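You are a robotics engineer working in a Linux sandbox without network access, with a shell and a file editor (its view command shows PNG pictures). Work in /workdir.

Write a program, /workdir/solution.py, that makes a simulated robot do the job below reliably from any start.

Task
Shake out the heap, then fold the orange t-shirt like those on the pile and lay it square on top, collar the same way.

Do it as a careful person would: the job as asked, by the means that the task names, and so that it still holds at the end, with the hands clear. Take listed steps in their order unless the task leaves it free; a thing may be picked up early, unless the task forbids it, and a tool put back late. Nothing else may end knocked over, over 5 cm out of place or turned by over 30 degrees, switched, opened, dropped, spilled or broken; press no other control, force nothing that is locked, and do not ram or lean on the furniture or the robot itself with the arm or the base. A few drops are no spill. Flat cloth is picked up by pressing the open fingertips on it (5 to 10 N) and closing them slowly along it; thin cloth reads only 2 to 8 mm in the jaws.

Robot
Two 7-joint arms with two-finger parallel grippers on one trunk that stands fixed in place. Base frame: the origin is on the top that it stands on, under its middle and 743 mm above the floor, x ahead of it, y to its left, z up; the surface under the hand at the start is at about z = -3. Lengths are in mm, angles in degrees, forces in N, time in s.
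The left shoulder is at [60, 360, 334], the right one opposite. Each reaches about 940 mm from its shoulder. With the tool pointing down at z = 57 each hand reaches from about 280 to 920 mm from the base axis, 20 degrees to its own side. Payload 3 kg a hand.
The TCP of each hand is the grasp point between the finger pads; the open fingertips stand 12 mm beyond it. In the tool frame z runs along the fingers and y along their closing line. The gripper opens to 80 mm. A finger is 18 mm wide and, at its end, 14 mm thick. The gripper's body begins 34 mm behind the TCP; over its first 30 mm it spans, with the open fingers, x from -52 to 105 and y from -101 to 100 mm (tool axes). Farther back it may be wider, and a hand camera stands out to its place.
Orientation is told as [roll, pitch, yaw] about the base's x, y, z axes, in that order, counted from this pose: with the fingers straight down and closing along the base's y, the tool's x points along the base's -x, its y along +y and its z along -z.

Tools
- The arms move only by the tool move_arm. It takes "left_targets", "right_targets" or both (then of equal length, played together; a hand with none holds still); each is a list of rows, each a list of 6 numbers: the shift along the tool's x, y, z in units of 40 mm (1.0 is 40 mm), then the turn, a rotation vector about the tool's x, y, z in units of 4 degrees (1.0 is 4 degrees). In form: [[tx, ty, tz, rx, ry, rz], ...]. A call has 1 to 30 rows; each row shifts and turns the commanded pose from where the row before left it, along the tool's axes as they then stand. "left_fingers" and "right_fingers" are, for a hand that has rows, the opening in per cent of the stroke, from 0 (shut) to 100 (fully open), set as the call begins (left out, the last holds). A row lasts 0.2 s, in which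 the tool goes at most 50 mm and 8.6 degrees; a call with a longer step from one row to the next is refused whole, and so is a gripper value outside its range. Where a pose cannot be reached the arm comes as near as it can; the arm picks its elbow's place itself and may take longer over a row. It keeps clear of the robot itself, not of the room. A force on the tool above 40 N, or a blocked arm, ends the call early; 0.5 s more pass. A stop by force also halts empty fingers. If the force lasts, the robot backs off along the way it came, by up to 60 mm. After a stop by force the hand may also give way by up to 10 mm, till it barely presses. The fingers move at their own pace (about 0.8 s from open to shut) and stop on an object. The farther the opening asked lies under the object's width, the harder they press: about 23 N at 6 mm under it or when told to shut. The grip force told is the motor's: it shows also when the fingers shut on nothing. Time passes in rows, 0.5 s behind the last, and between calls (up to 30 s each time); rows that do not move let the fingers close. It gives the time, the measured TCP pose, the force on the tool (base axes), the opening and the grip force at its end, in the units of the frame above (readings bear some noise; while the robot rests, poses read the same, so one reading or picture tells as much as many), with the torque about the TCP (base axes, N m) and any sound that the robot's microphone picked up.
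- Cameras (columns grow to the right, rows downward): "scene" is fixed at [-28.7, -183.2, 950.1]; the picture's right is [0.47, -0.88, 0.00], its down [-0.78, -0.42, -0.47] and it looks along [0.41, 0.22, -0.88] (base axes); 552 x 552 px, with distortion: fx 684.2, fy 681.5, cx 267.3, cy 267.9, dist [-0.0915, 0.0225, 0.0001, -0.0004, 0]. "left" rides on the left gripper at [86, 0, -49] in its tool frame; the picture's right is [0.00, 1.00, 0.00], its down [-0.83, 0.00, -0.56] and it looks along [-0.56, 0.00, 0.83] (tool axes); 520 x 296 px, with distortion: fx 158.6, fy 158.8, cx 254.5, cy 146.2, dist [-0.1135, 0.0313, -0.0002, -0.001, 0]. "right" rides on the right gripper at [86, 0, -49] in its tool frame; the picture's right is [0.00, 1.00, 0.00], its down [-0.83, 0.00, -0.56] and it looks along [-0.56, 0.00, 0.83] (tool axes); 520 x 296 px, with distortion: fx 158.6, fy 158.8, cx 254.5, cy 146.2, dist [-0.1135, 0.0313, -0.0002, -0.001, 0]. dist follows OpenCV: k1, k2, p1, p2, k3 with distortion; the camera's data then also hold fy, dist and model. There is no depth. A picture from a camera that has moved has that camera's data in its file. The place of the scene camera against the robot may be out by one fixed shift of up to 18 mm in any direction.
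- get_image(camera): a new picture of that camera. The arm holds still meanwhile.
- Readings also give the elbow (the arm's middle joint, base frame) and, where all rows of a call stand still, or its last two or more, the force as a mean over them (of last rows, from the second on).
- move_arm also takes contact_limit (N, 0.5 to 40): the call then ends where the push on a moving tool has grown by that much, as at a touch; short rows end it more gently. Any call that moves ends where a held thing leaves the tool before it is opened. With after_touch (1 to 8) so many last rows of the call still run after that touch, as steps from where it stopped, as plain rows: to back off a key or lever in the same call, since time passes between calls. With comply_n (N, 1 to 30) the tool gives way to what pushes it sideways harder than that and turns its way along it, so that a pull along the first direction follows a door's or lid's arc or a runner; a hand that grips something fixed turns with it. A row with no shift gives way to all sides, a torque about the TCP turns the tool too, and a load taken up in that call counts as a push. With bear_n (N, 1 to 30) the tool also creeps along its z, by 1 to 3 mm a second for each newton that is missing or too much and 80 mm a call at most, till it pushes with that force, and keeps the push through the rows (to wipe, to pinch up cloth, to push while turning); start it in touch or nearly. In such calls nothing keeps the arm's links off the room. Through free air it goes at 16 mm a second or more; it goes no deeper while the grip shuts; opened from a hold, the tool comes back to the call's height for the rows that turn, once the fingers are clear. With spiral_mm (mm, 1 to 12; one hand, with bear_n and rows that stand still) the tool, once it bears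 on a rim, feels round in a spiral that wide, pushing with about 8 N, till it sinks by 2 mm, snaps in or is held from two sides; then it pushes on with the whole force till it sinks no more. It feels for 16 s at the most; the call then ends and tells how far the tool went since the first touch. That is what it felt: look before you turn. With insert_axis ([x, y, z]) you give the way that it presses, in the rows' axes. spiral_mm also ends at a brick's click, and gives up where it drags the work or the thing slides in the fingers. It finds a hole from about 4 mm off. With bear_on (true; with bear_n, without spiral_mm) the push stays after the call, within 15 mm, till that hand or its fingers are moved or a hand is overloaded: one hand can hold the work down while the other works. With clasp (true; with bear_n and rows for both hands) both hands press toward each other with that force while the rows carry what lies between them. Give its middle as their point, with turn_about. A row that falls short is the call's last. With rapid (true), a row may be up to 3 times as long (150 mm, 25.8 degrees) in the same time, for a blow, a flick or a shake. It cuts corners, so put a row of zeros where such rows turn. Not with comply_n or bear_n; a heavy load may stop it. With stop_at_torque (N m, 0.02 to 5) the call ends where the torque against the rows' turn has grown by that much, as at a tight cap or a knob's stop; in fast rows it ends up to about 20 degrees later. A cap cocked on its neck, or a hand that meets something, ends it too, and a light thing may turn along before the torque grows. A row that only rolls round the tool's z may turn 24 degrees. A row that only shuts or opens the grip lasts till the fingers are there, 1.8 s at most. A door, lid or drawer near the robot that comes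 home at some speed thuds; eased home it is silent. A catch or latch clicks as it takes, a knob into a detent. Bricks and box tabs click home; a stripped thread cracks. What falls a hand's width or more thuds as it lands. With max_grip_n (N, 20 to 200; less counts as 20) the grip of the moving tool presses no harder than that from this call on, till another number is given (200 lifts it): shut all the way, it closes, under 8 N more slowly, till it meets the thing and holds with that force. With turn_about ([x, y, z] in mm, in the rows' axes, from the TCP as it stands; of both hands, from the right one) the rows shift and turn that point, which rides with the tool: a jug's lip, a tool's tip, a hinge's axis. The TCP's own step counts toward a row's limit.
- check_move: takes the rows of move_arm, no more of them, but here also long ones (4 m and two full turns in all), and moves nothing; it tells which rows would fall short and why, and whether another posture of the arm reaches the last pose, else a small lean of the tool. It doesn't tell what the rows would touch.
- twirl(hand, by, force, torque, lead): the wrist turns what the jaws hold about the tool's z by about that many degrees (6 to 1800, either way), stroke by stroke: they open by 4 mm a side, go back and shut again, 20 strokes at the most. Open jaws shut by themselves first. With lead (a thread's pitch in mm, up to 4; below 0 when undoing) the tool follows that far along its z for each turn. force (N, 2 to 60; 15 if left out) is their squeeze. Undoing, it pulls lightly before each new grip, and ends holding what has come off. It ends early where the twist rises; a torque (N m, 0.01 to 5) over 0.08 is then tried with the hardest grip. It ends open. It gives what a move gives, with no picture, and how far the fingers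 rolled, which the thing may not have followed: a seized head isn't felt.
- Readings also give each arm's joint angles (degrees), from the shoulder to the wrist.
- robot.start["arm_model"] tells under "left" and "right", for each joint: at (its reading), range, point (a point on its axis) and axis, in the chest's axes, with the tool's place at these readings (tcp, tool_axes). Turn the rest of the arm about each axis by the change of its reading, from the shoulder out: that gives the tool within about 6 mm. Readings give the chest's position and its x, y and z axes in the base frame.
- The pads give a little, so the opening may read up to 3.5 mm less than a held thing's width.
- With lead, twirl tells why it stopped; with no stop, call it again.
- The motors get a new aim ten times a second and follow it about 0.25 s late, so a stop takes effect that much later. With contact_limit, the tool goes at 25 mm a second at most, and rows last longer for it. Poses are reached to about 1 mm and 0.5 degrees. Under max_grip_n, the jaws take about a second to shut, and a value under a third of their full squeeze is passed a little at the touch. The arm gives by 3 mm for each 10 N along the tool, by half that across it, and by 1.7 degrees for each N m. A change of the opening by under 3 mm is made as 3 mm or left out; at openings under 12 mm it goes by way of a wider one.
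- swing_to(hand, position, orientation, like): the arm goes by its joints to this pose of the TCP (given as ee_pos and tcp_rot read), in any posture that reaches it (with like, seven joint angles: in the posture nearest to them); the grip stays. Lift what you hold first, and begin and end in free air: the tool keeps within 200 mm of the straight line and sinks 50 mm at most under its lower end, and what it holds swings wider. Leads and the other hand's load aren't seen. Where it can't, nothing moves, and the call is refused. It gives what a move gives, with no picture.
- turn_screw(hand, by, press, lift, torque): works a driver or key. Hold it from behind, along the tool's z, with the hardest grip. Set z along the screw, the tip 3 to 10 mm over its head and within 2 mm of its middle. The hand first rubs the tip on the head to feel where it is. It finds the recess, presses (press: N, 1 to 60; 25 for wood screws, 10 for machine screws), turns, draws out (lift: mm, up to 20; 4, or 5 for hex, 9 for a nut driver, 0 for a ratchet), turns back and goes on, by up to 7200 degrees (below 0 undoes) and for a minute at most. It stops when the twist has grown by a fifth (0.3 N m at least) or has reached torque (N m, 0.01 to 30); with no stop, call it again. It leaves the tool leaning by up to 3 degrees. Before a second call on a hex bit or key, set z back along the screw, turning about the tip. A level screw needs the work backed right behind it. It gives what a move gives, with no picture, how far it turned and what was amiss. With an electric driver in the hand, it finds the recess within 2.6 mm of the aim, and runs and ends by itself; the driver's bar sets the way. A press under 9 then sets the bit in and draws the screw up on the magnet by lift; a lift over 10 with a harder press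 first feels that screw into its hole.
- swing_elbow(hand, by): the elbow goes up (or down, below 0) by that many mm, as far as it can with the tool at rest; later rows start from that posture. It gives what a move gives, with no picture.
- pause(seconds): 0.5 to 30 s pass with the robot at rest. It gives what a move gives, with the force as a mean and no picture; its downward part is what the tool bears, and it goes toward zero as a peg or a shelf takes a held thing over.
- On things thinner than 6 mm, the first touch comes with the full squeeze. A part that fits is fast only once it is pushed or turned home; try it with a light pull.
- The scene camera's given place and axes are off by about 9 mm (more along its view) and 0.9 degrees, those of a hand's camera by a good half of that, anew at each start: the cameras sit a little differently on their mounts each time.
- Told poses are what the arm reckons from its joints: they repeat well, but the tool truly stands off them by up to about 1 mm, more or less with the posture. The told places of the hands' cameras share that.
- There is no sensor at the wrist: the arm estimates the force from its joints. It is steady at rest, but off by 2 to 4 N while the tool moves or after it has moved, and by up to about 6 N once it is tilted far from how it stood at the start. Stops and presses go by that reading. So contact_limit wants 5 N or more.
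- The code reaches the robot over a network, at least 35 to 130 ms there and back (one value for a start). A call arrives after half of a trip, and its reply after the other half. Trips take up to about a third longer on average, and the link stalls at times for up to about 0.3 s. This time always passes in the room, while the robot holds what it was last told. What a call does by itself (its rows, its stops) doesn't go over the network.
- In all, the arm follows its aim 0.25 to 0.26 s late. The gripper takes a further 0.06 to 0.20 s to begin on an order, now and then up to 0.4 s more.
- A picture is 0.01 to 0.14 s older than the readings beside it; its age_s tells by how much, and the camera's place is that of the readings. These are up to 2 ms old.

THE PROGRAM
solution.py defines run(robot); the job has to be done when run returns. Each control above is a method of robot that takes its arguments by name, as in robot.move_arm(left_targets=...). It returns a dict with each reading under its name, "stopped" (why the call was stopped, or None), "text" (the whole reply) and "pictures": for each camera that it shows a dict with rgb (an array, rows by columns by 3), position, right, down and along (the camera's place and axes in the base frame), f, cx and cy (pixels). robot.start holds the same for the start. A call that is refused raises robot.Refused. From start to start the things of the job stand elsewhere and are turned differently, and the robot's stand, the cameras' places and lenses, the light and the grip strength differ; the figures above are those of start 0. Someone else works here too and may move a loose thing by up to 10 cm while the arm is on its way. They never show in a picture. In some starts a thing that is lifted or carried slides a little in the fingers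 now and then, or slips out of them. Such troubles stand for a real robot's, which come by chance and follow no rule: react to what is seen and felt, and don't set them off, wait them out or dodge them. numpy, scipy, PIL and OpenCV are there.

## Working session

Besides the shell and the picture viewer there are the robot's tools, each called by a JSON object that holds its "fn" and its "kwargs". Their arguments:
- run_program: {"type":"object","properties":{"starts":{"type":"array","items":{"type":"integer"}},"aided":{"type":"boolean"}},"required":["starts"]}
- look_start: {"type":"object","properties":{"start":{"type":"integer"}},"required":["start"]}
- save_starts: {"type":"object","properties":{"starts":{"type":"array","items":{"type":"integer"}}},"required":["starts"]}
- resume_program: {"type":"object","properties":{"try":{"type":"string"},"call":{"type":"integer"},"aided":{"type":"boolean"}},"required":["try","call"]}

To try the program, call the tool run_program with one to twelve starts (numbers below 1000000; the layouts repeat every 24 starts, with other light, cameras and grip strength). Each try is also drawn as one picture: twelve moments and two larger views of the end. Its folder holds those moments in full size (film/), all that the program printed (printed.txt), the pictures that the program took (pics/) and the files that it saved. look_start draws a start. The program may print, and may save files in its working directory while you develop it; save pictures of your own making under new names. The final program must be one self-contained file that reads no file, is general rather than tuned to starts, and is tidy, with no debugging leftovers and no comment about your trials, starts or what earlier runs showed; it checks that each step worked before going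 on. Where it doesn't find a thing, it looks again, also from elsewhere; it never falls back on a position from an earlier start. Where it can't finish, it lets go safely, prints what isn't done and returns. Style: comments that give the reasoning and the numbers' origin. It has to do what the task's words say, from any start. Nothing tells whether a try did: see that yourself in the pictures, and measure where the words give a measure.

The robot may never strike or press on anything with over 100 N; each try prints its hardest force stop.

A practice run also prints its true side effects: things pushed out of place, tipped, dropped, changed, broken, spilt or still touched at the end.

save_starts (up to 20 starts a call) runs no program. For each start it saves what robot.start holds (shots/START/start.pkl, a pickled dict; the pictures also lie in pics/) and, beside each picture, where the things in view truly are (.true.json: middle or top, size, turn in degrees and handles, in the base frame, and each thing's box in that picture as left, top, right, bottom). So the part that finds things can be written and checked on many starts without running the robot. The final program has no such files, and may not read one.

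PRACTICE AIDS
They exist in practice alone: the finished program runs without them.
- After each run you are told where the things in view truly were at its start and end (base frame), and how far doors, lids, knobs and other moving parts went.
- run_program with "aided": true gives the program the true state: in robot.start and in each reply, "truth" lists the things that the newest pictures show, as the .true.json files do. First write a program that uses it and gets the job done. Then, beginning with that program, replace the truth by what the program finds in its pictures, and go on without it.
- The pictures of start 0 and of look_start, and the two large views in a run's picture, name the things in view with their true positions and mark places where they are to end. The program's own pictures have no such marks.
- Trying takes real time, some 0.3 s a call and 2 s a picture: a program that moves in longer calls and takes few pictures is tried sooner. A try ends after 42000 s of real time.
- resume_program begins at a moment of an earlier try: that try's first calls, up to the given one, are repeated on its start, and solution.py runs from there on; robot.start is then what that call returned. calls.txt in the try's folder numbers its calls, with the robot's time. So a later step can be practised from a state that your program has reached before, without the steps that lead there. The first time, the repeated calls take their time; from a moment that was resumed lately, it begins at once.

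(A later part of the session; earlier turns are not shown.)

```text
---------------------------------------------------------------------------------------------------------------------------------------------------------------------------------------------------------------------------------------------------------------------------------------------------------------------------------------------------------------------------------------------------------------------------------------------------------------------------------------------------------------------------------------------------------------------------------------------------------------------------------------------------------------------------------------------------------------------------------------------------------------------------------------------------------------------------------------------------------------------------------------------------------------------------------------------------------------------------------------------------------------------------------------------------------------------------------------------------------------------------------------------------------------------------------------------------------------------------------------------------------------------------------------------------------------------------------------------------------------------------------------------------------------------------------------------------------------------------------------------------------------------------------------------------------------------------------------------------------------------------------------------------------------------------------------------------------------------------------------------------------------------------------------------------------------------------------------------------------------------------------------------------------------------------------------------------------------------------------------------------------------------------------------------------------------------------------------------------------------------------------------------------------------------------------------------------------------------------------------------------------------------------------------------------------------------------------------------------------------------------------------------------------------------------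------------------------------------------------------------------------------------------------------------------------------------------------------------------------

start 16: the program ran to its end; ended at 16 s after 19 calls; force stops 0; side effects: none; picture: runs/007_start16/film.png
truly, at the start (base frame, mm): orange t-shirt middle [265.0, 100.0, 29.0], its own corners (two of the hem, then the upper outer ends) [[253.0, 36.0, -5.0], [239.0, 104.0, -5.0], [328.0, 179.0, -2.0], [309.0, 101.0, -5.0]], the middle of its top edge [296.0, 96.0, 62.0], 17% lying open
truly, at the end (base frame, mm): orange t-shirt middle [265.0, 100.0, 29.0], its own corners (two of the hem, then the upper outer ends) [[253.0, 36.0, -5.0], [239.0, 104.0, -5.0], [328.0, 179.0, -2.0], [309.0, 101.0, -5.0]], the middle of its top edge [296.0, 96.0, 62.0], 17% lying open
------------------------------------------------------------------------------------------------------------------------------------------------------------------------------------------------------------------------------------------------------------------------------------------------------------------------------------------------------------------------------------------------------------------------------------------------------------------------------------------------------------------------------------------------------------------------------------------------------------------------------------------------------------------------------------------------------------------------------------------------------------------------------------------------------------------------------------------------------------------------------------------------------------------------------------------------------------------------------------------------------------------------------------------------------------------------------------------------------------------------------------------------------------------------------------------------------------------------------------------------------------------------------------------------------------------------------------------------------------------------------------------------------------------------------------------------------------------------------------------------------------------------------------------------------------------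---------------------------------------------------------------------------------------------------------------------------------------------------------------------------------------------------------------------------------------------------------------------------------------------------------------------------------------------------------------------------------------------------------------------------------------------------------------------------------------------------------------------------------------------------------------------------------------------------------------------------------------------------------------------------------------------------------------------------------------------------------------------------------------------------------------------------------------------------------------------------------------------------------------------------------------------------------------------------------------------------------------------------------

start 17: the program ran to its end; ended at 16 s after 19 calls; force stops 0; side effects: none; picture: runs/007_start17/film.png
truly, at the start (base frame, mm): orange t-shirt middle [299.0, 53.0, 30.0], its own corners (two of the hem, then the upper outer ends) [[261.0, 1.0, -4.0], [277.0, 68.0, -4.0], [389.0, 99.0, -2.0], [340.0, 36.0, -5.0]], the middle of its top edge [325.0, 36.0, 63.0], 17% lying open
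truly, at the end (base frame, mm): orange t-shirt middle [299.0, 53.0, 30.0], its own corners (two of the hem, then the upper outer ends) [[261.0, 1.0, -4.0], [277.0, 68.0, -4.0], [389.0, 99.0, -2.0], [340.0, 36.0, -5.0]], the middle of its top edge [325.0, 36.0, 63.0], 17% lying open
-------------------------------------------------------------------------------------------------------------------------------------------------------------------------------------------------------------------------------------------------------------------------------------------------------------------------------------------------------------------------------------------------------------------------------------------------------------------------------------------------------------------------------------------------------------------------------------------------------------------------------------------------------------------------------------------------------------------------------------------------------------------------------------------------------------------------------------------------------------------------------------------------------------------------------------------------------------------------------------------------------------------------------------------------------------------------------------------------------------------------------------------------------------------------------------------------------------------------------------------------------------------------------------------------------------------------------------------------------------------------------------------------------------------------------------------------------------------------------------------------------------------------------------------------------------------------------------------------------------------------------------------------------------------------------------------------------------------------------------------------------------------------------------------------------------------------------------------------------------------------------------------------------------------------------------------------------------------------------------------------------------------------------------------------------------------------------------------------------------------------------------------------------------------------------------------------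--------------------------------------------------------------------------------------------------------------------------------------------------------------------------------------------------------------------------------------------------------------------------------------------------------------------------------------------------------------------------------------------------

start 18: the program ran to its end; ended at 15 s after 19 calls; force stops 0; side effects: none; picture: runs/007_start18/film.png
truly, at the start (base frame, mm): orange t-shirt middle [296.0, 52.0, 31.0], its own corners (two of the hem, then the upper outer ends) [[289.0, -12.0, -3.0], [270.0, 54.0, -3.0], [352.0, 137.0, 0.0], [340.0, 58.0, -3.0]], the middle of its top edge [326.0, 51.0, 64.0], 17% lying open
truly, at the end (base frame, mm): orange t-shirt middle [296.0, 52.0, 31.0], its own corners (two of the hem, then the upper outer ends) [[289.0, -12.0, -3.0], [270.0, 54.0, -3.0], [352.0, 137.0, 0.0], [340.0, 58.0, -3.0]], the middle of its top edge [326.0, 51.0, 64.0], 17% lying open
----------------------------------------------------------------------------------------------------------------------------------------------------------------------------------------------------------------------------------------------------------------------------------------------------------------------------------------------------------------------------------------------------------------------------------------------------------------------------------------------------------------------------------------------------------------------------------------------------------------------------------------------------------------------------------------------------------------------------------------------------------------------------------------------------------------------------------------------------------------------------------------------------------------------------------------------------------------------------------------------------------------------------------------------------------------------------------------------------------------------------------------------------------------------------------------------------------------------------------------------------------------------------------------------------------------------------------------------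-----------------------------------------------------------------------------------------------------------------------------------------------------------------------------------------------------------------------------------------------------------------------------------------------------------------------------------------------------------------------------------------------------------------------------------------------------------------------------------------------------------------------------------------------------------------------------------------------------------------------------------------------------------------------------------------------------------------------------------------------------------------------------------------------------------------------------------------------------------------------------------------------------------------------------------------------------------------------------------------------------------------------------------------------------------------------------------------------------------------------------------------------------------------------------------------------------------------------------------------------------

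start 19: the program ran to its end; ended at 15 s after 19 calls; force stops 0; side effects: none; picture: runs/007_start19/film.png
truly, at the start (base frame, mm): orange t-shirt middle [182.0, -45.0, 30.0], its own corners (two of the hem, then the upper outer ends) [[155.0, 14.0, -3.0], [206.0, -33.0, -3.0], [179.0, -146.0, -1.0], [148.0, -72.0, -4.0]], the middle of its top edge [156.0, -60.0, 64.0], 17% lying open; folded orange t-shirt middle [400.0, 371.0, 26.0], turned 62.0 degrees; folded orange t-shirt middle [395.0, 380.0, 6.0], turned 60.0 degrees
truly, at the end (base frame, mm): orange t-shirt middle [182.0, -45.0, 30.0], its own corners (two of the hem, then the upper outer ends) [[155.0, 14.0, -3.0], [206.0, -33.0, -3.0], [179.0, -146.0, -1.0], [148.0, -72.0, -4.0]], the middle of its top edge [156.0, -60.0, 64.0], 17% lying open; folded orange t-shirt middle [400.0, 371.0, 26.0], turned 62.0 degrees; folded orange t-shirt middle [395.0, 380.0, 6.0], turned 60.0 degrees
------------------------------------------------------------------------------------------------------------------------------------------------------------------------------------------------------------------------------------------------------------------------------------------------------------------------------------------------------------------------------------------------------------------------------------------------------------------------------------------------------------------------------------------------------------------------------------------------------------------------------------------------------------------------------------------------------------------------------------------------------------------------------------------------------------------------------------------------------------------------------------------------------------------------------------------------------------------------------------------------------------------------------------------------------------------------------------------------------------------------------------------------------------------------------------------------------------------------------------------------------------------------------------------------------------------------------------------------------------------------------------------------------------------------------------------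---------------------------------------------------------------------------------------------------------------------------------------------------------------------------------------------------------------------------------------------------------------------------------------------------------------------------------------------------------------------------------------------------------------------------------------------------------------------------------------------------------------------------------------------------------------------------------------------------------------------------------------------------------------------------------------------------------------------------------------------------------------------------------------------------------------------------------------------------------------------------------------------------------------------------------------------------------------------------------------------------------------------------------------------------------------------------------------------------------------------------------------------------------

start 20: the program ran to its end; ended at 15 s after 19 calls; force stops 0; side effects: none; picture: runs/007_start20/film.png
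truly, at the start (base frame, mm): orange t-shirt middle [285.0, -222.0, 28.0], its own corners (two of the hem, then the upper outer ends) [[274.0, -158.0, -5.0], [311.0, -217.0, -5.0], [254.0, -318.0, -3.0], [244.0, -239.0, -6.0]], the middle of its top edge [255.0, -229.0, 62.0], 17% lying open; folded orange t-shirt middle [372.0, 256.0, 24.0], turned 84.0 degrees; folded orange t-shirt middle [362.0, 270.0, 3.0], turned 81.0 degrees
truly, at the end (base frame, mm): orange t-shirt middle [285.0, -222.0, 28.0], its own corners (two of the hem, then the upper outer ends) [[274.0, -158.0, -5.0], [311.0, -217.0, -5.0], [254.0, -318.0, -3.0], [244.0, -239.0, -6.0]], the middle of its top edge [255.0, -229.0, 62.0], 17% lying open; folded orange t-shirt middle [372.0, 256.0, 24.0], turned 84.0 degrees; folded orange t-shirt middle [362.0, 270.0, 3.0], turned 81.0 degrees
------------------------------------------------------------------------------------------------------------------------------------------------------------------------------------------------------------------------------------------------------------------------------------------------------------------------------------------------------------------------------------------------------------------------------------------------------------------------------------------------------------------------------------------------------------------------------------------------------------------------------------------------------------------------------------------------------------------------------------------------------------------------------------------------------------------------------------------------------------------------------------------------------------------------------------------------------------------------------------------------------------------------------------------------------------------------------------------------------------------------------------------------------------------------------------------------------------------------------------------------------------------------------------------------------------------------------------------------------------------------------------------------------------------------------------------------------------------------------------------------------------------------------------------------------------------------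---------------------------------------------------------------------------------------------------------------------------------------------------------------------------------------------------------------------------------------------------------------------------------------------------------------------------------------------------------------------------------------------------------------------------------------------------------------------------------------------------------------------------------------------------------------------------------------------------------------------------------------------------------------------------------------------------------------------------------------------------------------------------------------------------------------------------------------------------------------------------------------------------------------------------------------------------------------------------------------------------------------------------

start 21: the program ran to its end; ended at 15 s after 19 calls; force stops 0; side effects: none; picture: runs/007_start21/film.png
truly, at the start (base frame, mm): orange t-shirt middle [191.0, -36.0, 30.0], its own corners (two of the hem, then the upper outer ends) [[160.0, 20.0, -4.0], [214.0, -23.0, -4.0], [194.0, -137.0, -1.0], [158.0, -66.0, -4.0]], the middle of its top edge [165.0, -53.0, 63.0], 17% lying open; folded orange t-shirt middle [301.0, 408.0, 26.0], turned 116.0 degrees; folded orange t-shirt middle [288.0, 404.0, 5.0], turned 113.0 degrees
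truly, at the end (base frame, mm): orange t-shirt middle [191.0, -36.0, 30.0], its own corners (two of the hem, then the upper outer ends) [[160.0, 20.0, -4.0], [214.0, -23.0, -4.0], [194.0, -137.0, -1.0], [158.0, -66.0, -4.0]], the middle of its top edge [165.0, -53.0, 63.0], 17% lying open; folded orange t-shirt middle [301.0, 408.0, 26.0], turned 116.0 degrees; folded orange t-shirt middle [288.0, 404.0, 5.0], turned 113.0 degrees
-----------------------------------------------------------------------------------------------------------------------------------------------------------------------------------------------------------------------------------------------------------------------------------------------------------------------------------------------------------------------------------------------------------------------------------------------------------------------------------------------------------------------------------------------------------------------------------------------------------------------------------------------------------------------------------------------------------------------------------------------------------------------------------------------------------------------------------------------------------------------------------------------------------------------------------------------------------------------------------------------------------------------------------------------------------------------------------------------------------------------------------------------------------------------------------------------------------------------------------------------------------------------------------------------------------------------------------------------------------------------------------------------------------------------------------------------------------------------------------------------------------------------------------------------------------------------------------------------------------------------------------------------------------------------------------------------------------------------------------------------------------------------------------------------------------------------------------------------------------------------------------------------------------------------------------------------------------------------------------------------------------------------------------------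----------------------------------------------------------------------------------------------------------------------------------------------------------------------------------------------------------------------------------------------------------------------------------------------------------------------------------------------------------------------------------------------------------------------------------------------------------------------------------------------------------------------------------------------------------

start 22: the program ran to its end; ended at 15 s after 19 calls; force stops 0; side effects: none; picture: runs/007_start22/film.png
truly, at the start (base frame, mm): orange t-shirt middle [214.0, 36.0, 31.0], its own corners (two of the hem, then the upper outer ends) [[211.0, -29.0, -3.0], [188.0, 37.0, -3.0], [266.0, 123.0, -1.0], [258.0, 44.0, -4.0]], the middle of its top edge [245.0, 36.0, 64.0], 17% lying open
truly, at the end (base frame, mm): orange t-shirt middle [214.0, 36.0, 31.0], its own corners (two of the hem, then the upper outer ends) [[211.0, -29.0, -3.0], [188.0, 37.0, -3.0], [266.0, 123.0, -1.0], [258.0, 44.0, -4.0]], the middle of its top edge [245.0, 36.0, 64.0], 17% lying open
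------------------------------------------------------------------------------------------------------------------------------------------------------------------------------------------------------------------------------------------------------------------------------------------------------------------------------------------------------------------------------------------------------------------------------------------------------------------------------------------------------------------------------------------------------------------------------------------------------------------------------------------------------------------------------------------------------------------------------------------------------------------------------------------------------------------------------------------------------------------------------------------------------------------------------------------------------------------------------------------------------------------------------------------------------------------------------------------------------------------------------------------------------------------------------------------------------------------------------------------------------------------------------------------------------------------------------------------------------------------------------------------------------------------------------------------------------------------------------------------------------------------------------------------------------------------------------------------------------------------------------------------------------------------------------------------------------------------------------------------------------------------------------------------------------------------------------------------------------------------------------------------------------------------------------------------------------------------------------------------------------------------------------------------------------------------------------------------------------------------------------------------------------------------------------------------------------------------------------------------------------------------------------------------------------------------------------------------------------------------------------------------------------------------------------------------------------------------------------------------------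---------------------------------------------------------------------------------------------------

start 23: the program ran to its end; ended at 14 s after 19 calls; force stops 0; side effects: none; picture: runs/007_start23/film.png
truly, at the start (base frame, mm): orange t-shirt middle [167.0, 23.0, 33.0], its own corners (two of the hem, then the upper outer ends) [[230.0, 4.0, 0.0], [160.0, -2.0, -1.0], [95.0, 93.0, 2.0], [170.0, 67.0, -1.0]], the middle of its top edge [174.0, 53.0, 67.0], 17% lying open; folded orange t-shirt middle [332.0, -363.0, 29.0], turned -52.0 degrees; folded orange t-shirt middle [349.0, -368.0, 8.0], turned -55.0 degrees
truly, at the end (base frame, mm): orange t-shirt middle [167.0, 23.0, 33.0], its own corners (two of the hem, then the upper outer ends) [[230.0, 4.0, 0.0], [160.0, -2.0, -1.0], [95.0, 93.0, 2.0], [170.0, 67.0, -1.0]], the middle of its top edge [174.0, 53.0, 67.0], 17% lying open
----------------------------------------------------------------------------------------------------------------------------------------------------------------------------------------------------------------------------------------------------------------------------------------------------------------------------------------------------------------------------------------------------------------------------------------------------------------------------------------------------------------------------------------------------------------------------------------------------------------------------------------------------------------------------------------------------------------------------------------------------------------------------------------------------------------------------------------------------------------------------------------------------------------------------------------------------------------------------------------------------------------------------------------------------------------------------------------------------------------------------------------------------------------------------------------------------------------------------------------------------------------------------------------------------------------------------------------------------------------------------------------------------------------------------------------------------------------------------------------------------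-----------------------------------------------------------------------------------------------------------------------------------------------------------------------------------------------------------------------------------------------------------------------------------------------------------------------------------------------------------------------------------------------------------------------------------------------------------------------------------------------------------------------------------------------------------------------------------------------------------------------------------------------------------------------------------------------------------------------------------------------------------------------------------------------------------------------------------------------------------------------------------------------------------------------------------------------------------------------------------------------------------------------------------------------------------------------------------------------
```

```bash
cd /workdir; cat >> dev/geo.py <<'E'
import json,glob
def load(f):
    f=f[:-4] if f.endswith('.png') else f
    p=json.load(open(f+'.json')); p={k:(np.array(v) if isinstance(v,list) else v) for k,v in p.items()}
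    p['rgb']=cv2.imread(f+'.png')[...,::-1].copy(); return p
def survey(s):
    d=glob.glob(f'/workdir/runs/00[67]_start{s}')[0]
    return [load(f) for f in sorted(glob.glob(d+'/pics/*.png'))[3:]]
E
cat > dev/mos.py <<'E'
import pickle,sys; sys.path.insert(0,'dev')
from geo import *
ims=[]
for s in range(24):
    P=survey(s)
    st=[]
    for i in (0,1,2,3,4,5,6,7):
        p=dict(P[i]); p['rgb']=p['rgb'][:200 if i<4 else 195]
        im,ok=ortho(p,-600,1000,-800,800,5.1)
        im=im.astype(float); im[~ok]=np.nan; st.append(im)
    out=np.nan_to_num(np.nanmedian(st,0)).astype(np.uint8)
    cv2.putText(out,str(s),(5,25),0,.8,(255,255,0),2)
    ims.append(out)
cv2.imwrite('view/mos.jpg',np.vstack([np.hstack(ims[i:i+6]) for i in range(0,24,6)])[...,::-1])
from tile import tile
p=load('runs/005_start50/pics/041_right'); a,_=ortho(p,150,600,-480,120,1,0)
p=load('runs/004_start2/pics/002_left'); b,_=ortho(p,220,670,50,650,1,35)
p=load('runs/004_start2/pics/023_scene'); c,_=ortho(p,220,670,50,650,1,35)
for i in (a,b,c): i[::50]=i[::50]//2; i[:,::50]//=2
tile([i[...,::-1] for i in (a,b,c)],3,'view/a.jpg')
E
python3 dev/mos.py 2>/dev/null
```

```text
(no output)
```

View /workdir/view/mos.jpg

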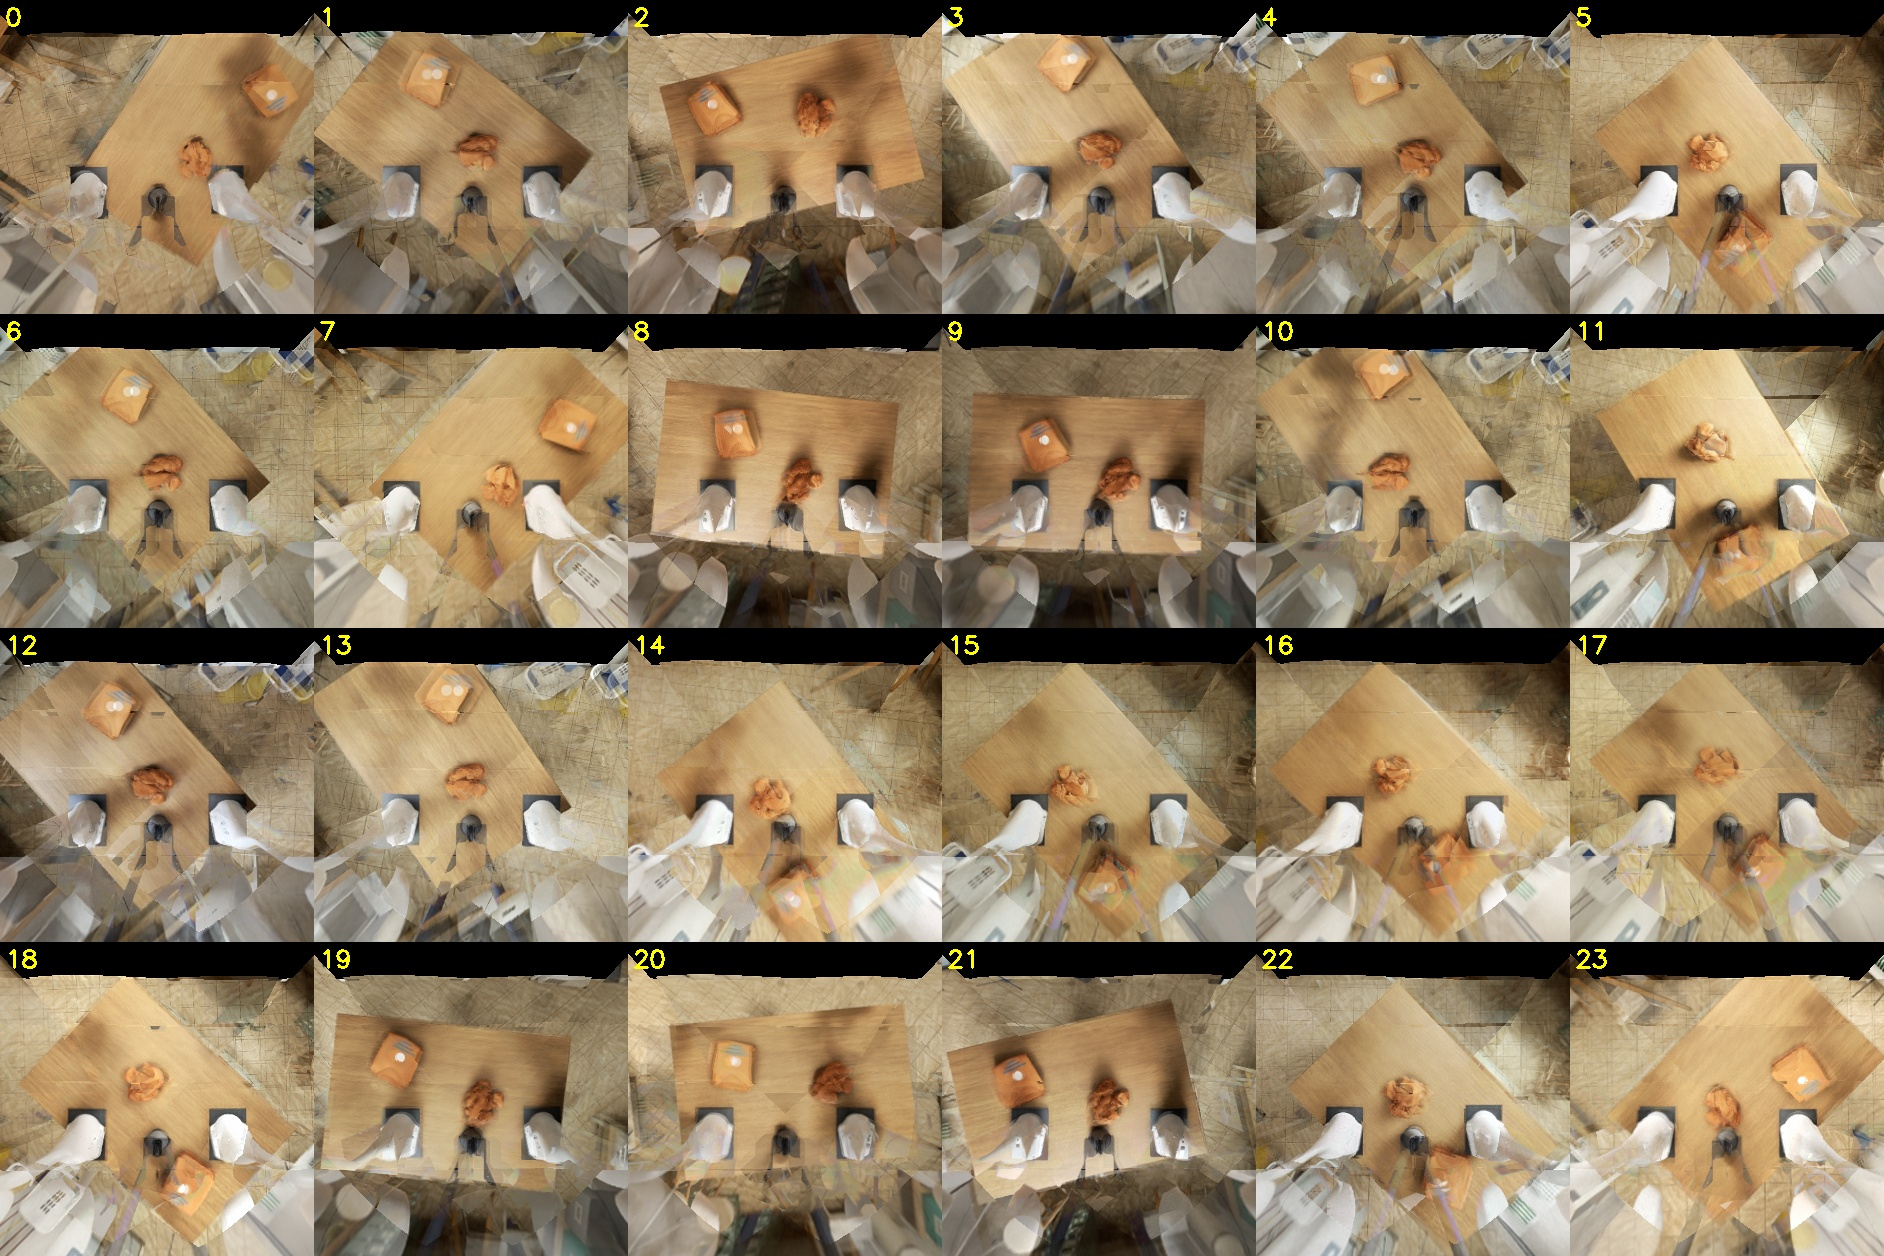

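View /workdir/view/a.jpg

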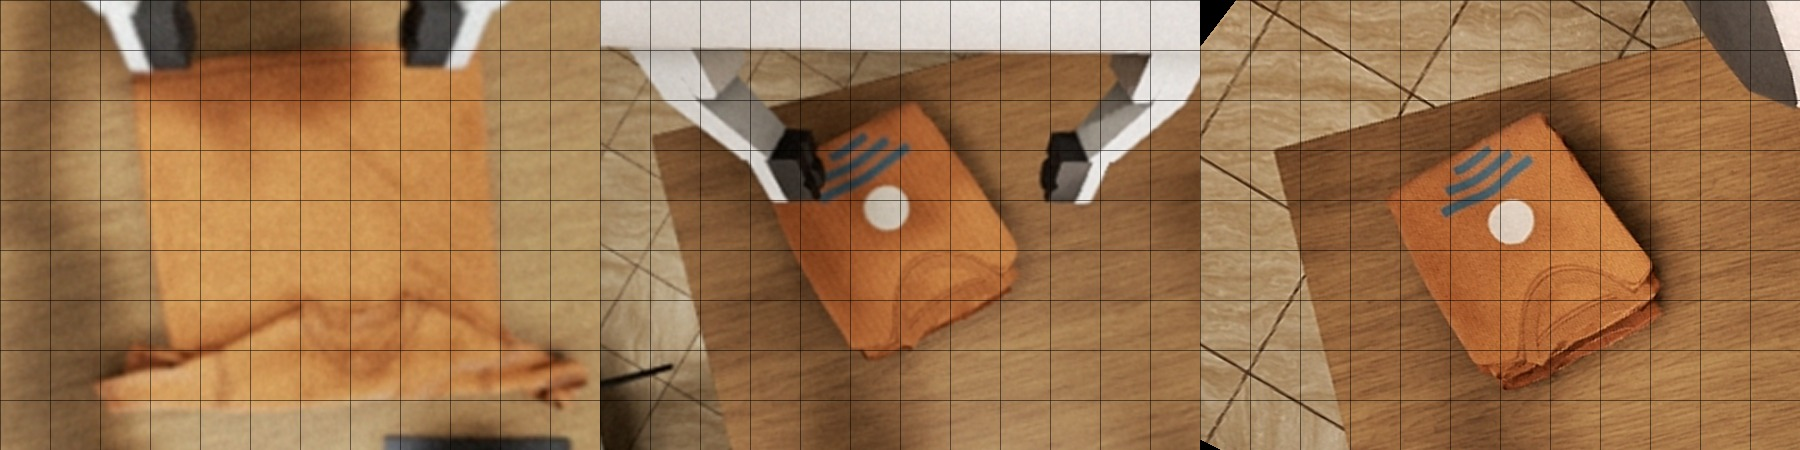

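```bash
cd /workdir; cat > dev/col.py <<'E'
import sys; sys.path.insert(0,'dev')
from geo import *
from tile import tile
ps=[load('runs/005_start50/pics/041_right'),load('runs/005_start50/pics/042_left'),load('runs/005_start26/pics/009_right'),survey(11)[-1],survey(8)[-2],survey(17)[-2]]
ims=[]
for p in ps:
    a=cv2.GaussianBlur(p['rgb'].astype(np.float32),(0,0),1.0)+4
    r=np.log(a[...,0]/a[...,1]); 
    h=(a[...,0]-a[...,1])/np.maximum(a[...,0]-a[...,2],10)
    ims.append(p['rgb'][...,::-1])
    ims.append(cv2.applyColorMap(np.clip((a[...,0]-a[...,1])*2.5,0,255).astype(np.uint8),cv2.COLORMAP_TURBO))
    H=[]
    for v,hi in ((a[...,0]-a[...,1],110),(h,1)):
        hh=np.histogram2d(v.ravel(),a[...,1].ravel(),(296,260),((0,hi),(0,260)))[0][::-1]
        H.append(cv2.applyColorMap(np.clip(np.log1p(hh)*60,0,255).astype(np.uint8),cv2.COLORMAP_INFERNO))
    ims.append(np.hstack(H))
tile(ims,3,'view/a.jpg')
E
python3 dev/col.py
```

```text
(no output)
```

View /workdir/view/a.jpg

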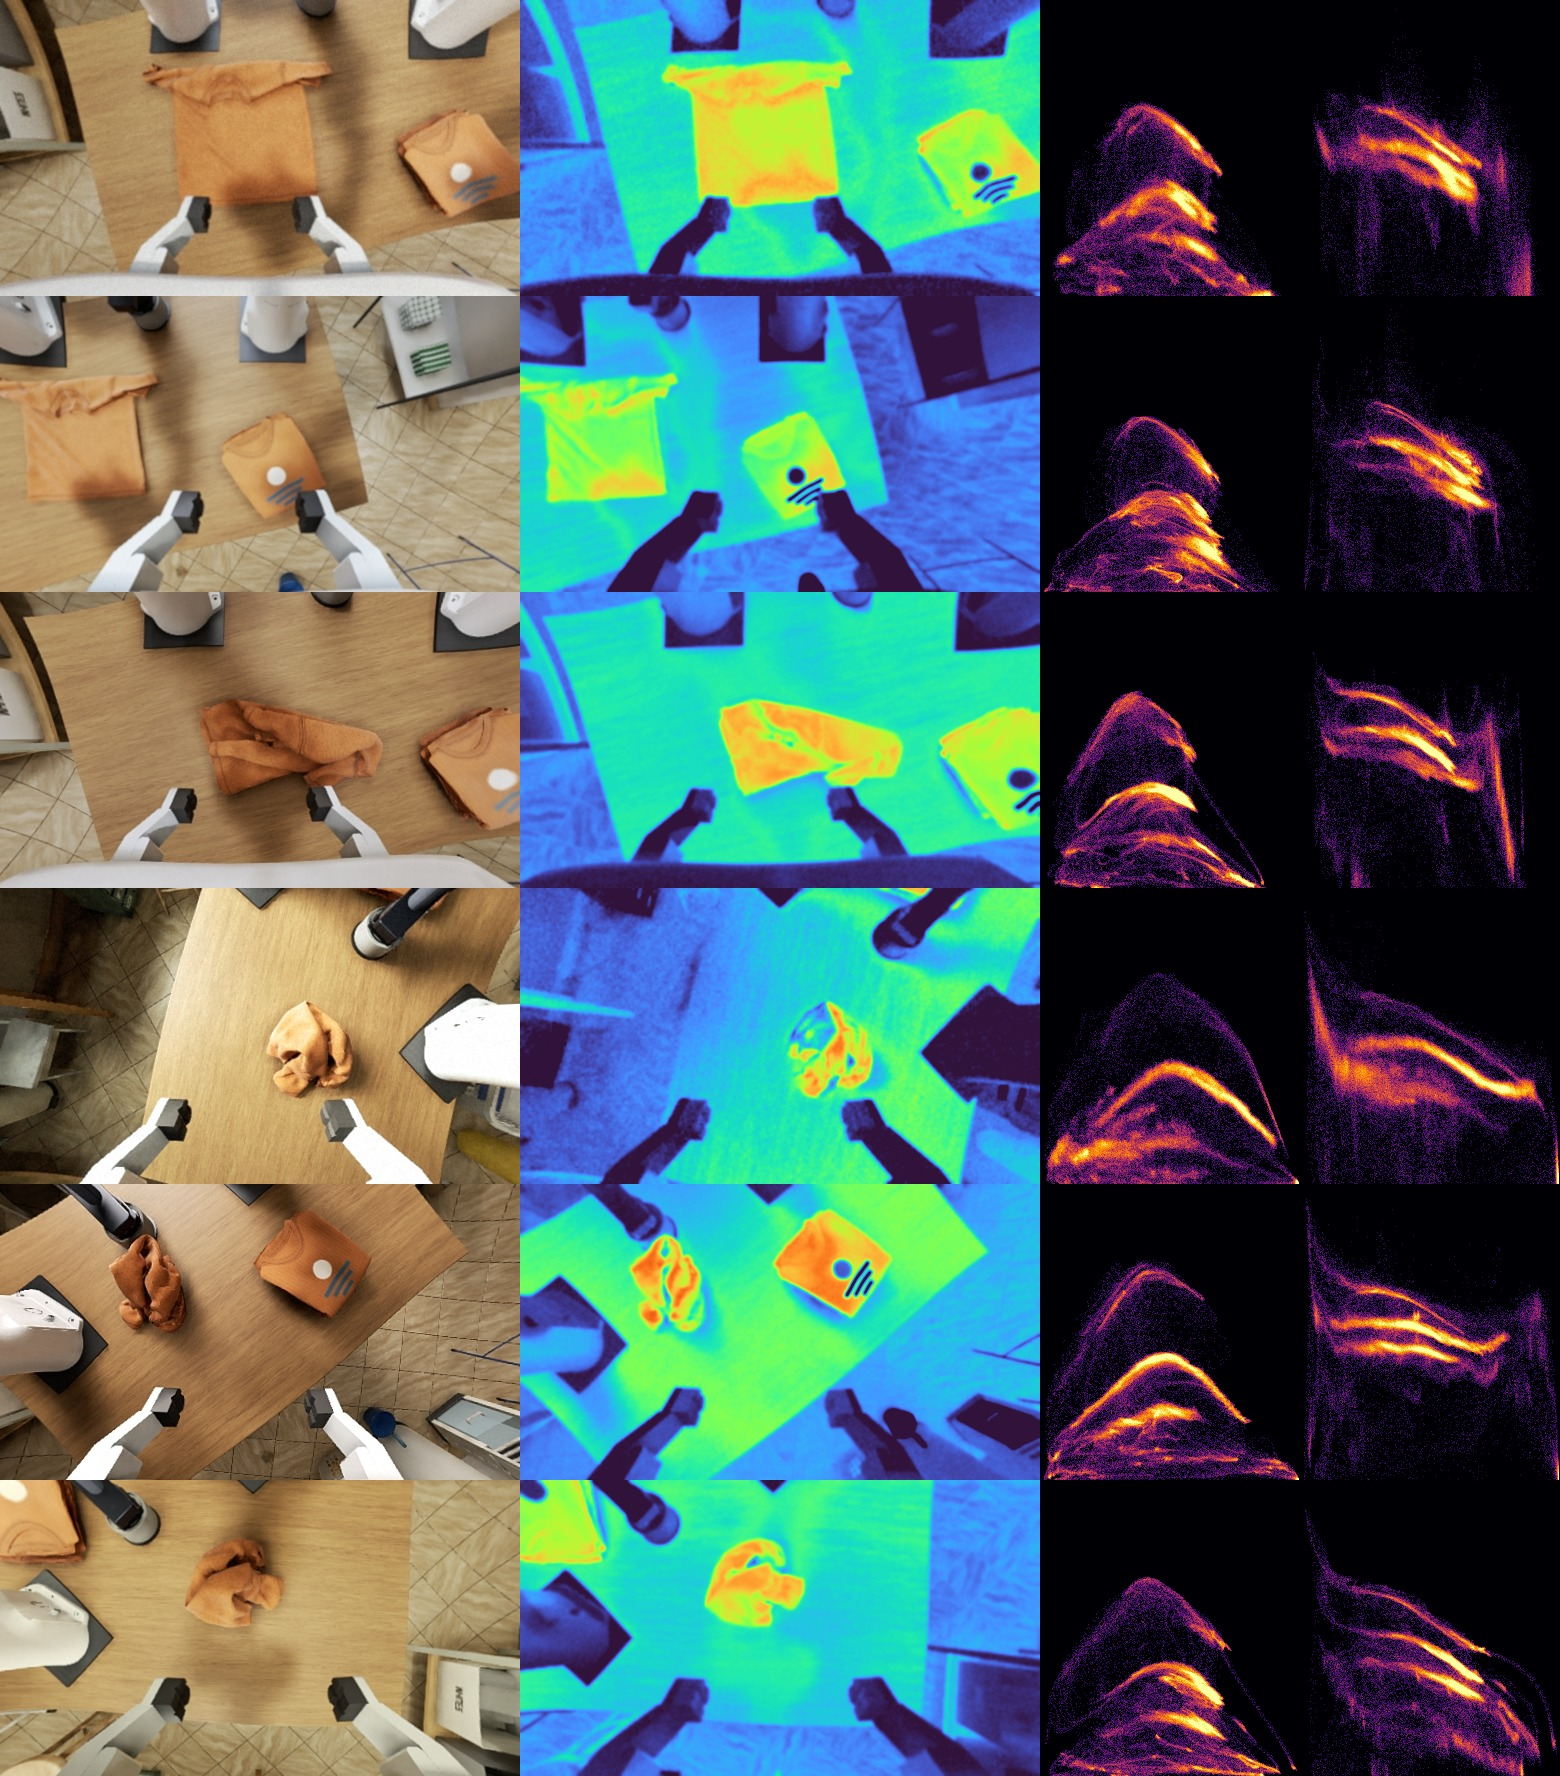

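```bash
cd /workdir; cat > dev/col.py <<'E'
import sys; sys.path.insert(0,'dev')
from geo import *
from tile import tile
x=np.geomspace(1e-3,8,2000); y=np.clip(x*(2.51*x+.03)/(x*(2.43*x+.59)+.14),0,1)
s=np.where(y<.0031308,12.92*y,1.055*y**(1/2.4)-.055)*255
ps=[load('runs/005_start50/pics/042_left'),survey(11)[-1],survey(8)[-2],survey(17)[-2],survey(22)[0],survey(15)[3]]
ims=[]
for p in ps:
    a=cv2.GaussianBlur(p['rgb'].astype(np.float32),(0,0),1.0)
    L=np.interp(a,s,np.log(x+.004))
    r=L[...,0]-L[...,1]
    ims.append(cv2.applyColorMap(np.clip(r*170,0,255).astype(np.uint8),cv2.COLORMAP_TURBO))
    H=[]
    for v,hi,u,h2 in ((r,1.5,a[...,1],260),(r,1.5,L[...,1]-L[...,2],1.5)):
        hh=np.histogram2d(v.ravel(),u.ravel(),(296,260),((0,hi),(0,h2)))[0][::-1]
        H.append(cv2.applyColorMap(np.clip(np.log1p(hh)*60,0,255).astype(np.uint8),cv2.COLORMAP_INFERNO))
    ims.append(np.hstack(H))
tile([cv2.resize(i,None,fx=.75,fy=.75) for i in ims],4,'view/a.jpg')
E
python3 dev/col.py
```

```text
(no output)
```

View /workdir/view/a.jpg

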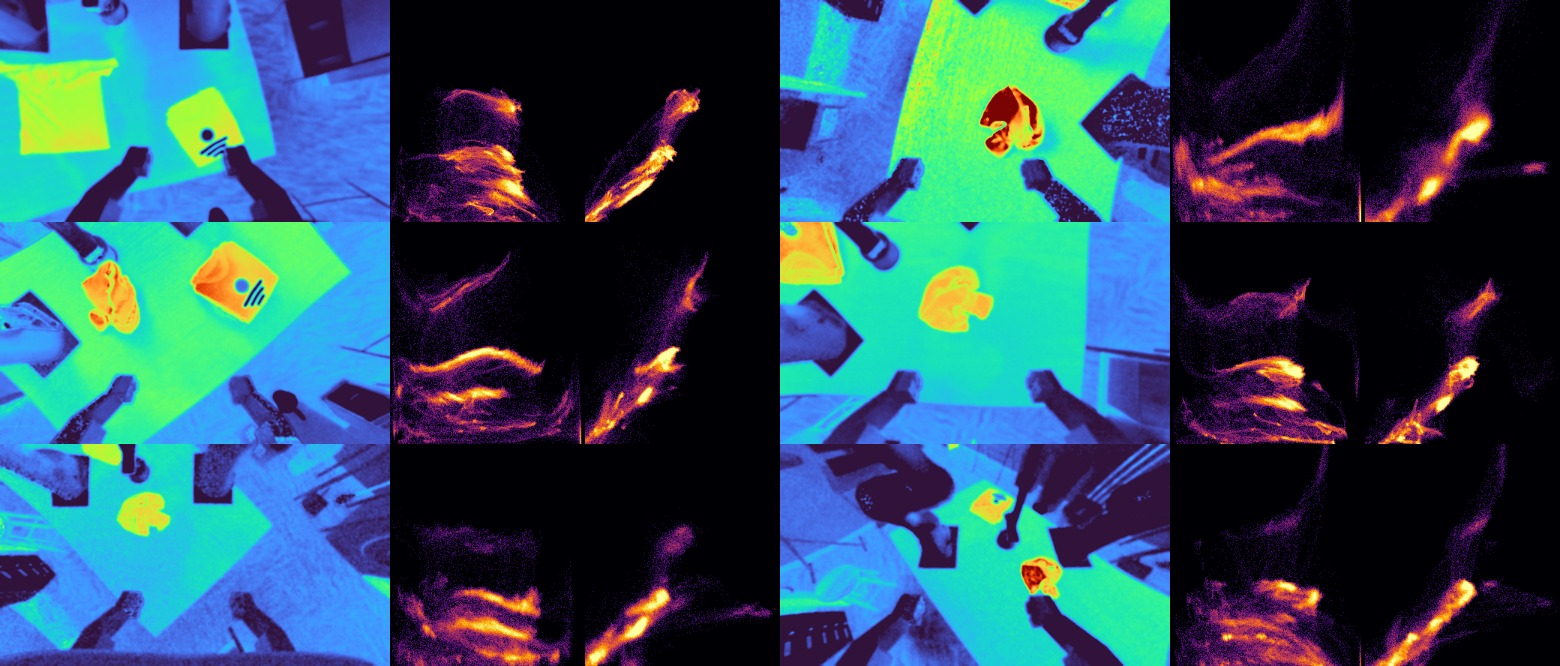

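```bash
cd /workdir
cat > dev/fing.py <<'E'
import sys; sys.path.insert(0,'dev')
from geo import *
from tile import tile
x=np.geomspace(1e-3,8,2000); y=np.clip(x*(2.51*x+.03)/(x*(2.43*x+.59)+.14),0,1)
s_=np.where(y<.0031308,12.92*y,1.055*y**(1/2.4)-.055)*255
ims=[]
for s in (0,5,8,11,17,22):
  P=survey(s)
  for idx in ((0,2,4,6,9),(1,3,5,7,10)):
    a=np.array([cv2.GaussianBlur(P[i]['rgb'].astype(np.float32),(0,0),.7) for i in idx])
    L=np.interp(a,s_,np.log(x+.004)); r=(L[...,0]-L[...,2])
    c=(a[...,0]-a[...,2]).max(0)
    ims.append(np.vstack([P[idx[1]]['rgb'][170:,:,::-1],cv2.applyColorMap(np.clip(c*2,0,255).astype(np.uint8),cv2.COLORMAP_TURBO)[170:]]))
tile(ims,3,'view/a.jpg')
E
python3 dev/fing.py
```

```text
(no output)
```

View /workdir/view/a.jpg

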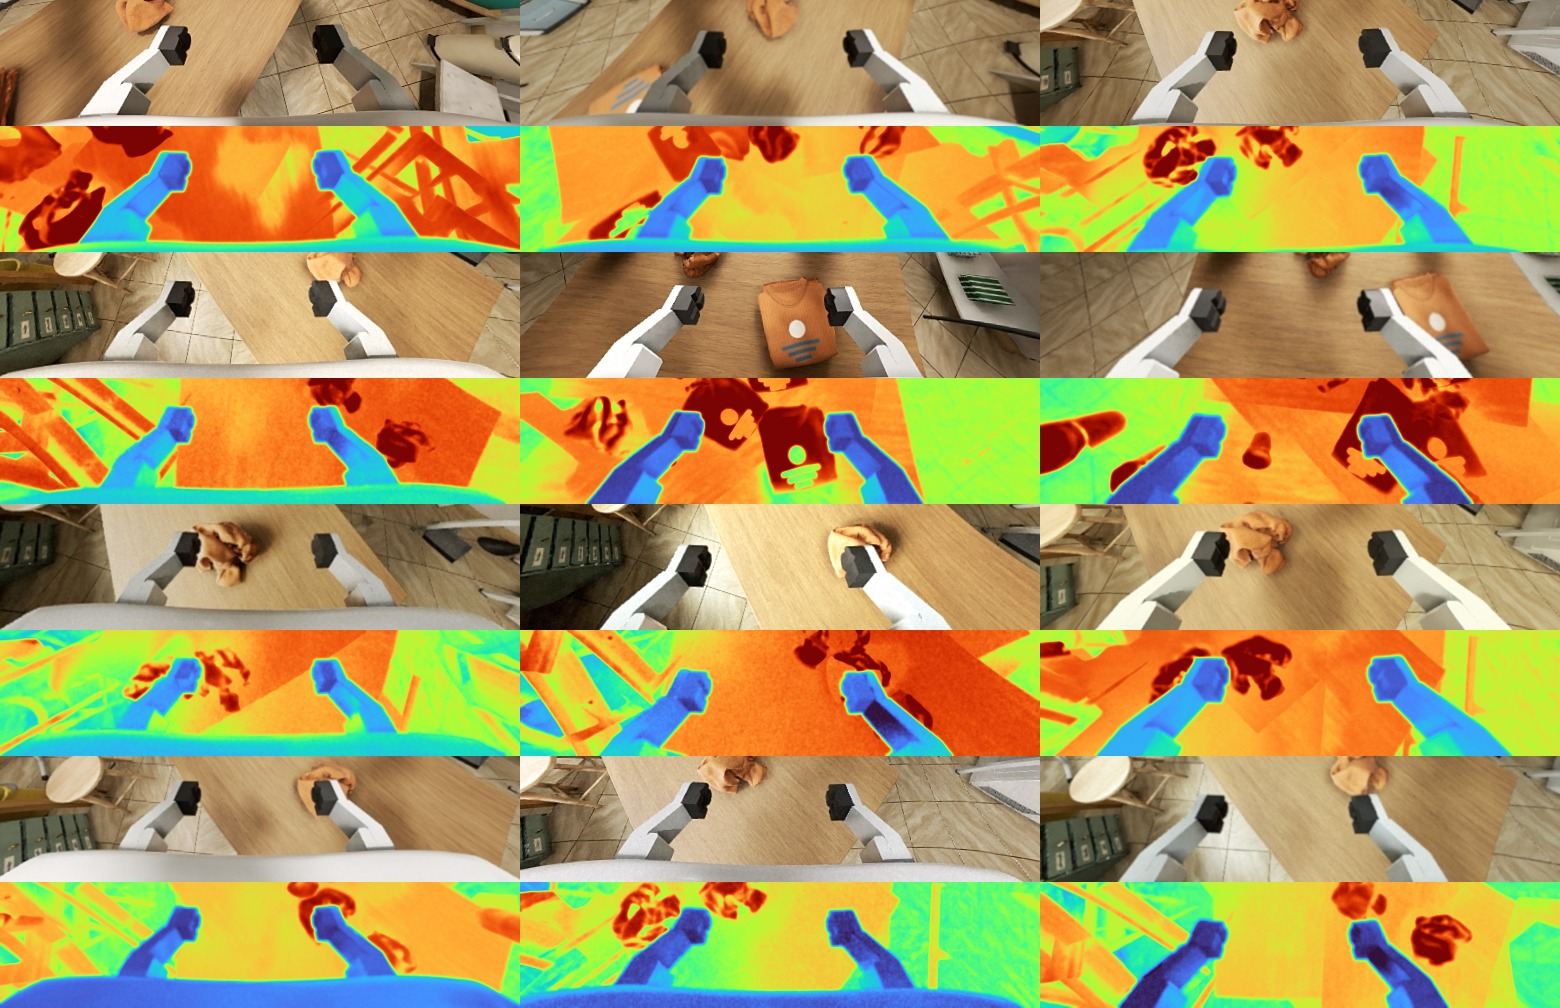

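```bash
cd /workdir; cat > dev/fing.py <<'E'
import sys; sys.path.insert(0,'dev')
from geo import *
out=[]
for s in range(24):
  P=survey(s)
  for idx in ((0,2,4),(1,3,5)):
    a=np.array([cv2.GaussianBlur(P[i]['rgb'].astype(np.float32),(0,0),.7) for i in idx])
    c=(a[...,0]-a[...,2]).max(0)
    row=[]
    for u0,u1,sg in ((140,215,1),(294,369,-1)):
        w=cv2.resize(c[180:240,u0:u1],None,fx=4,fy=4)
        lo,hi=np.percentile(w,[8,60]); m=(w<(lo+hi)/2).astype(np.uint8)
        m=cv2.morphologyEx(m,cv2.MORPH_OPEN,np.ones((17,17),np.uint8))
        n,lab,st,_=cv2.connectedComponentsWithStats(m); k=1+st[1:,4].argmax()
        v,u=np.nonzero(lab==k)
        row+=[u0+((u.max() if sg>0 else u.min())-1.5)/4,180+(v.min()-1.5)/4]
    out.append(row)
out=np.array(out); print(out.mean(0),out.std(0),out.min(0),out.max(0)); print(np.round(out[:,1]-out[:,3],1)); print(np.round(out[:,2]-out[:,0],1))
print({(p['cx'],p['cy'],p['f'],tuple(p['dist'])) for s in range(24) for p in survey(s)[:2]})
pic=dict(P[0],position=[86,0,-49],right=[0,1,0],down=[-.8272,0,-.562],along=[-.562,0,.8272])
print(project(pic,[[9,-40,12],[9,40,12],[0,-40,12],[9,-54,12],[-9,-40,12]]))
import pickle
for s in range(4):
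    d=pickle.load(open(f'shots/{s}/start.pkl','rb'))
    for h in ('left','right'): print(d['pictures'][h]['position']-d[h+'_ee_pos'],d['pictures'][h]['along'],d[h+'_tcp_rot'])
E
python3 dev/fing.py
```

```text
[193.72916667 197.140625   315.75       196.97395833] [5.64898436 5.77224101 5.69470697 5.90963628] [179.125 186.875 304.625 185.875] [208.375 210.875 327.625 210.875]
[ 1.8  2.   1.2  0.   0.2  0.2 -1.5  0.   1.   0.   3.2  0.5  0.2  0.5
  0.5  0.2 -1.2 -0.8  0.2  1.   2.2  0.2  0.  -1.2  1.   0.  -2.  -2.
  0.2 -0.5  0.8 -1.   1.   1.2  1.   0.  -0.2  0.2  0.2  0.   0.5 -1.5
  0.8 -1.2 -1.8 -0.8  1.8 -0.5]
[122.  117.2 129.8 117.8 109.5 124.2 123.8 121.5 116.  110.2 122.8 114.5
 126.  116.2 127.  124.5 121.  132.  112.5 124.  112.2 115.2 111.8 129.5
 124.8 114.5 131.8 124.8 133.2 116.  122.8 133.  135.  127.  139.2 112.5
 119.  120.5 121.8 119.8 134.  114.2 116.2 119.8 115.5 121.2 126.8 132.5]
{(254.5, 146.2, 158.6, (np.float64(-0.1135), np.float64(0.0313), np.float64(-0.0002), np.float64(-0.001), np.float64(0.0)))}
(array([[188.71332189, 194.59293032],
       [320.08214998, 194.50787254],
       [192.21794087, 203.60694444],
       [166.90131572, 193.92200795],
       [195.40420307, 211.66549384]]), array([ 93.7332,  93.7332,  98.7912,  93.7332, 103.8492]))
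[-86.6  -0.3  50. ] [ 5.625e-01  4.000e-04 -8.269e-01] [0.0, 0.0, 0.0]
[-86.5  -0.6  48.8] [ 0.5618  0.0018 -0.8273] [0.0, 0.0, 0.1]
[-86.4  -0.5  50. ] [ 0.5616 -0.0016 -0.8274] [0.0, 0.0, 0.0]
[-86.7  -0.2  48.7] [ 0.5628 -0.0015 -0.8266] [0.0, -0.1, 0.0]
[-86.2  -0.2  49.8] [ 0.5617 -0.0017 -0.8273] [0.0, 0.0, -0.1]
[-86.5   0.1  49. ] [ 0.5631 -0.0018 -0.8264] [0.0, -0.1, -0.1]
[-86.7  -0.6  50.3] [ 0.5616 -0.0009 -0.8275] [0.0, 0.0, 0.0]
[-86.5  -0.2  48.8] [ 5.628e-01 -5.000e-04 -8.267e-01] [0.1, -0.1, 0.0]
```

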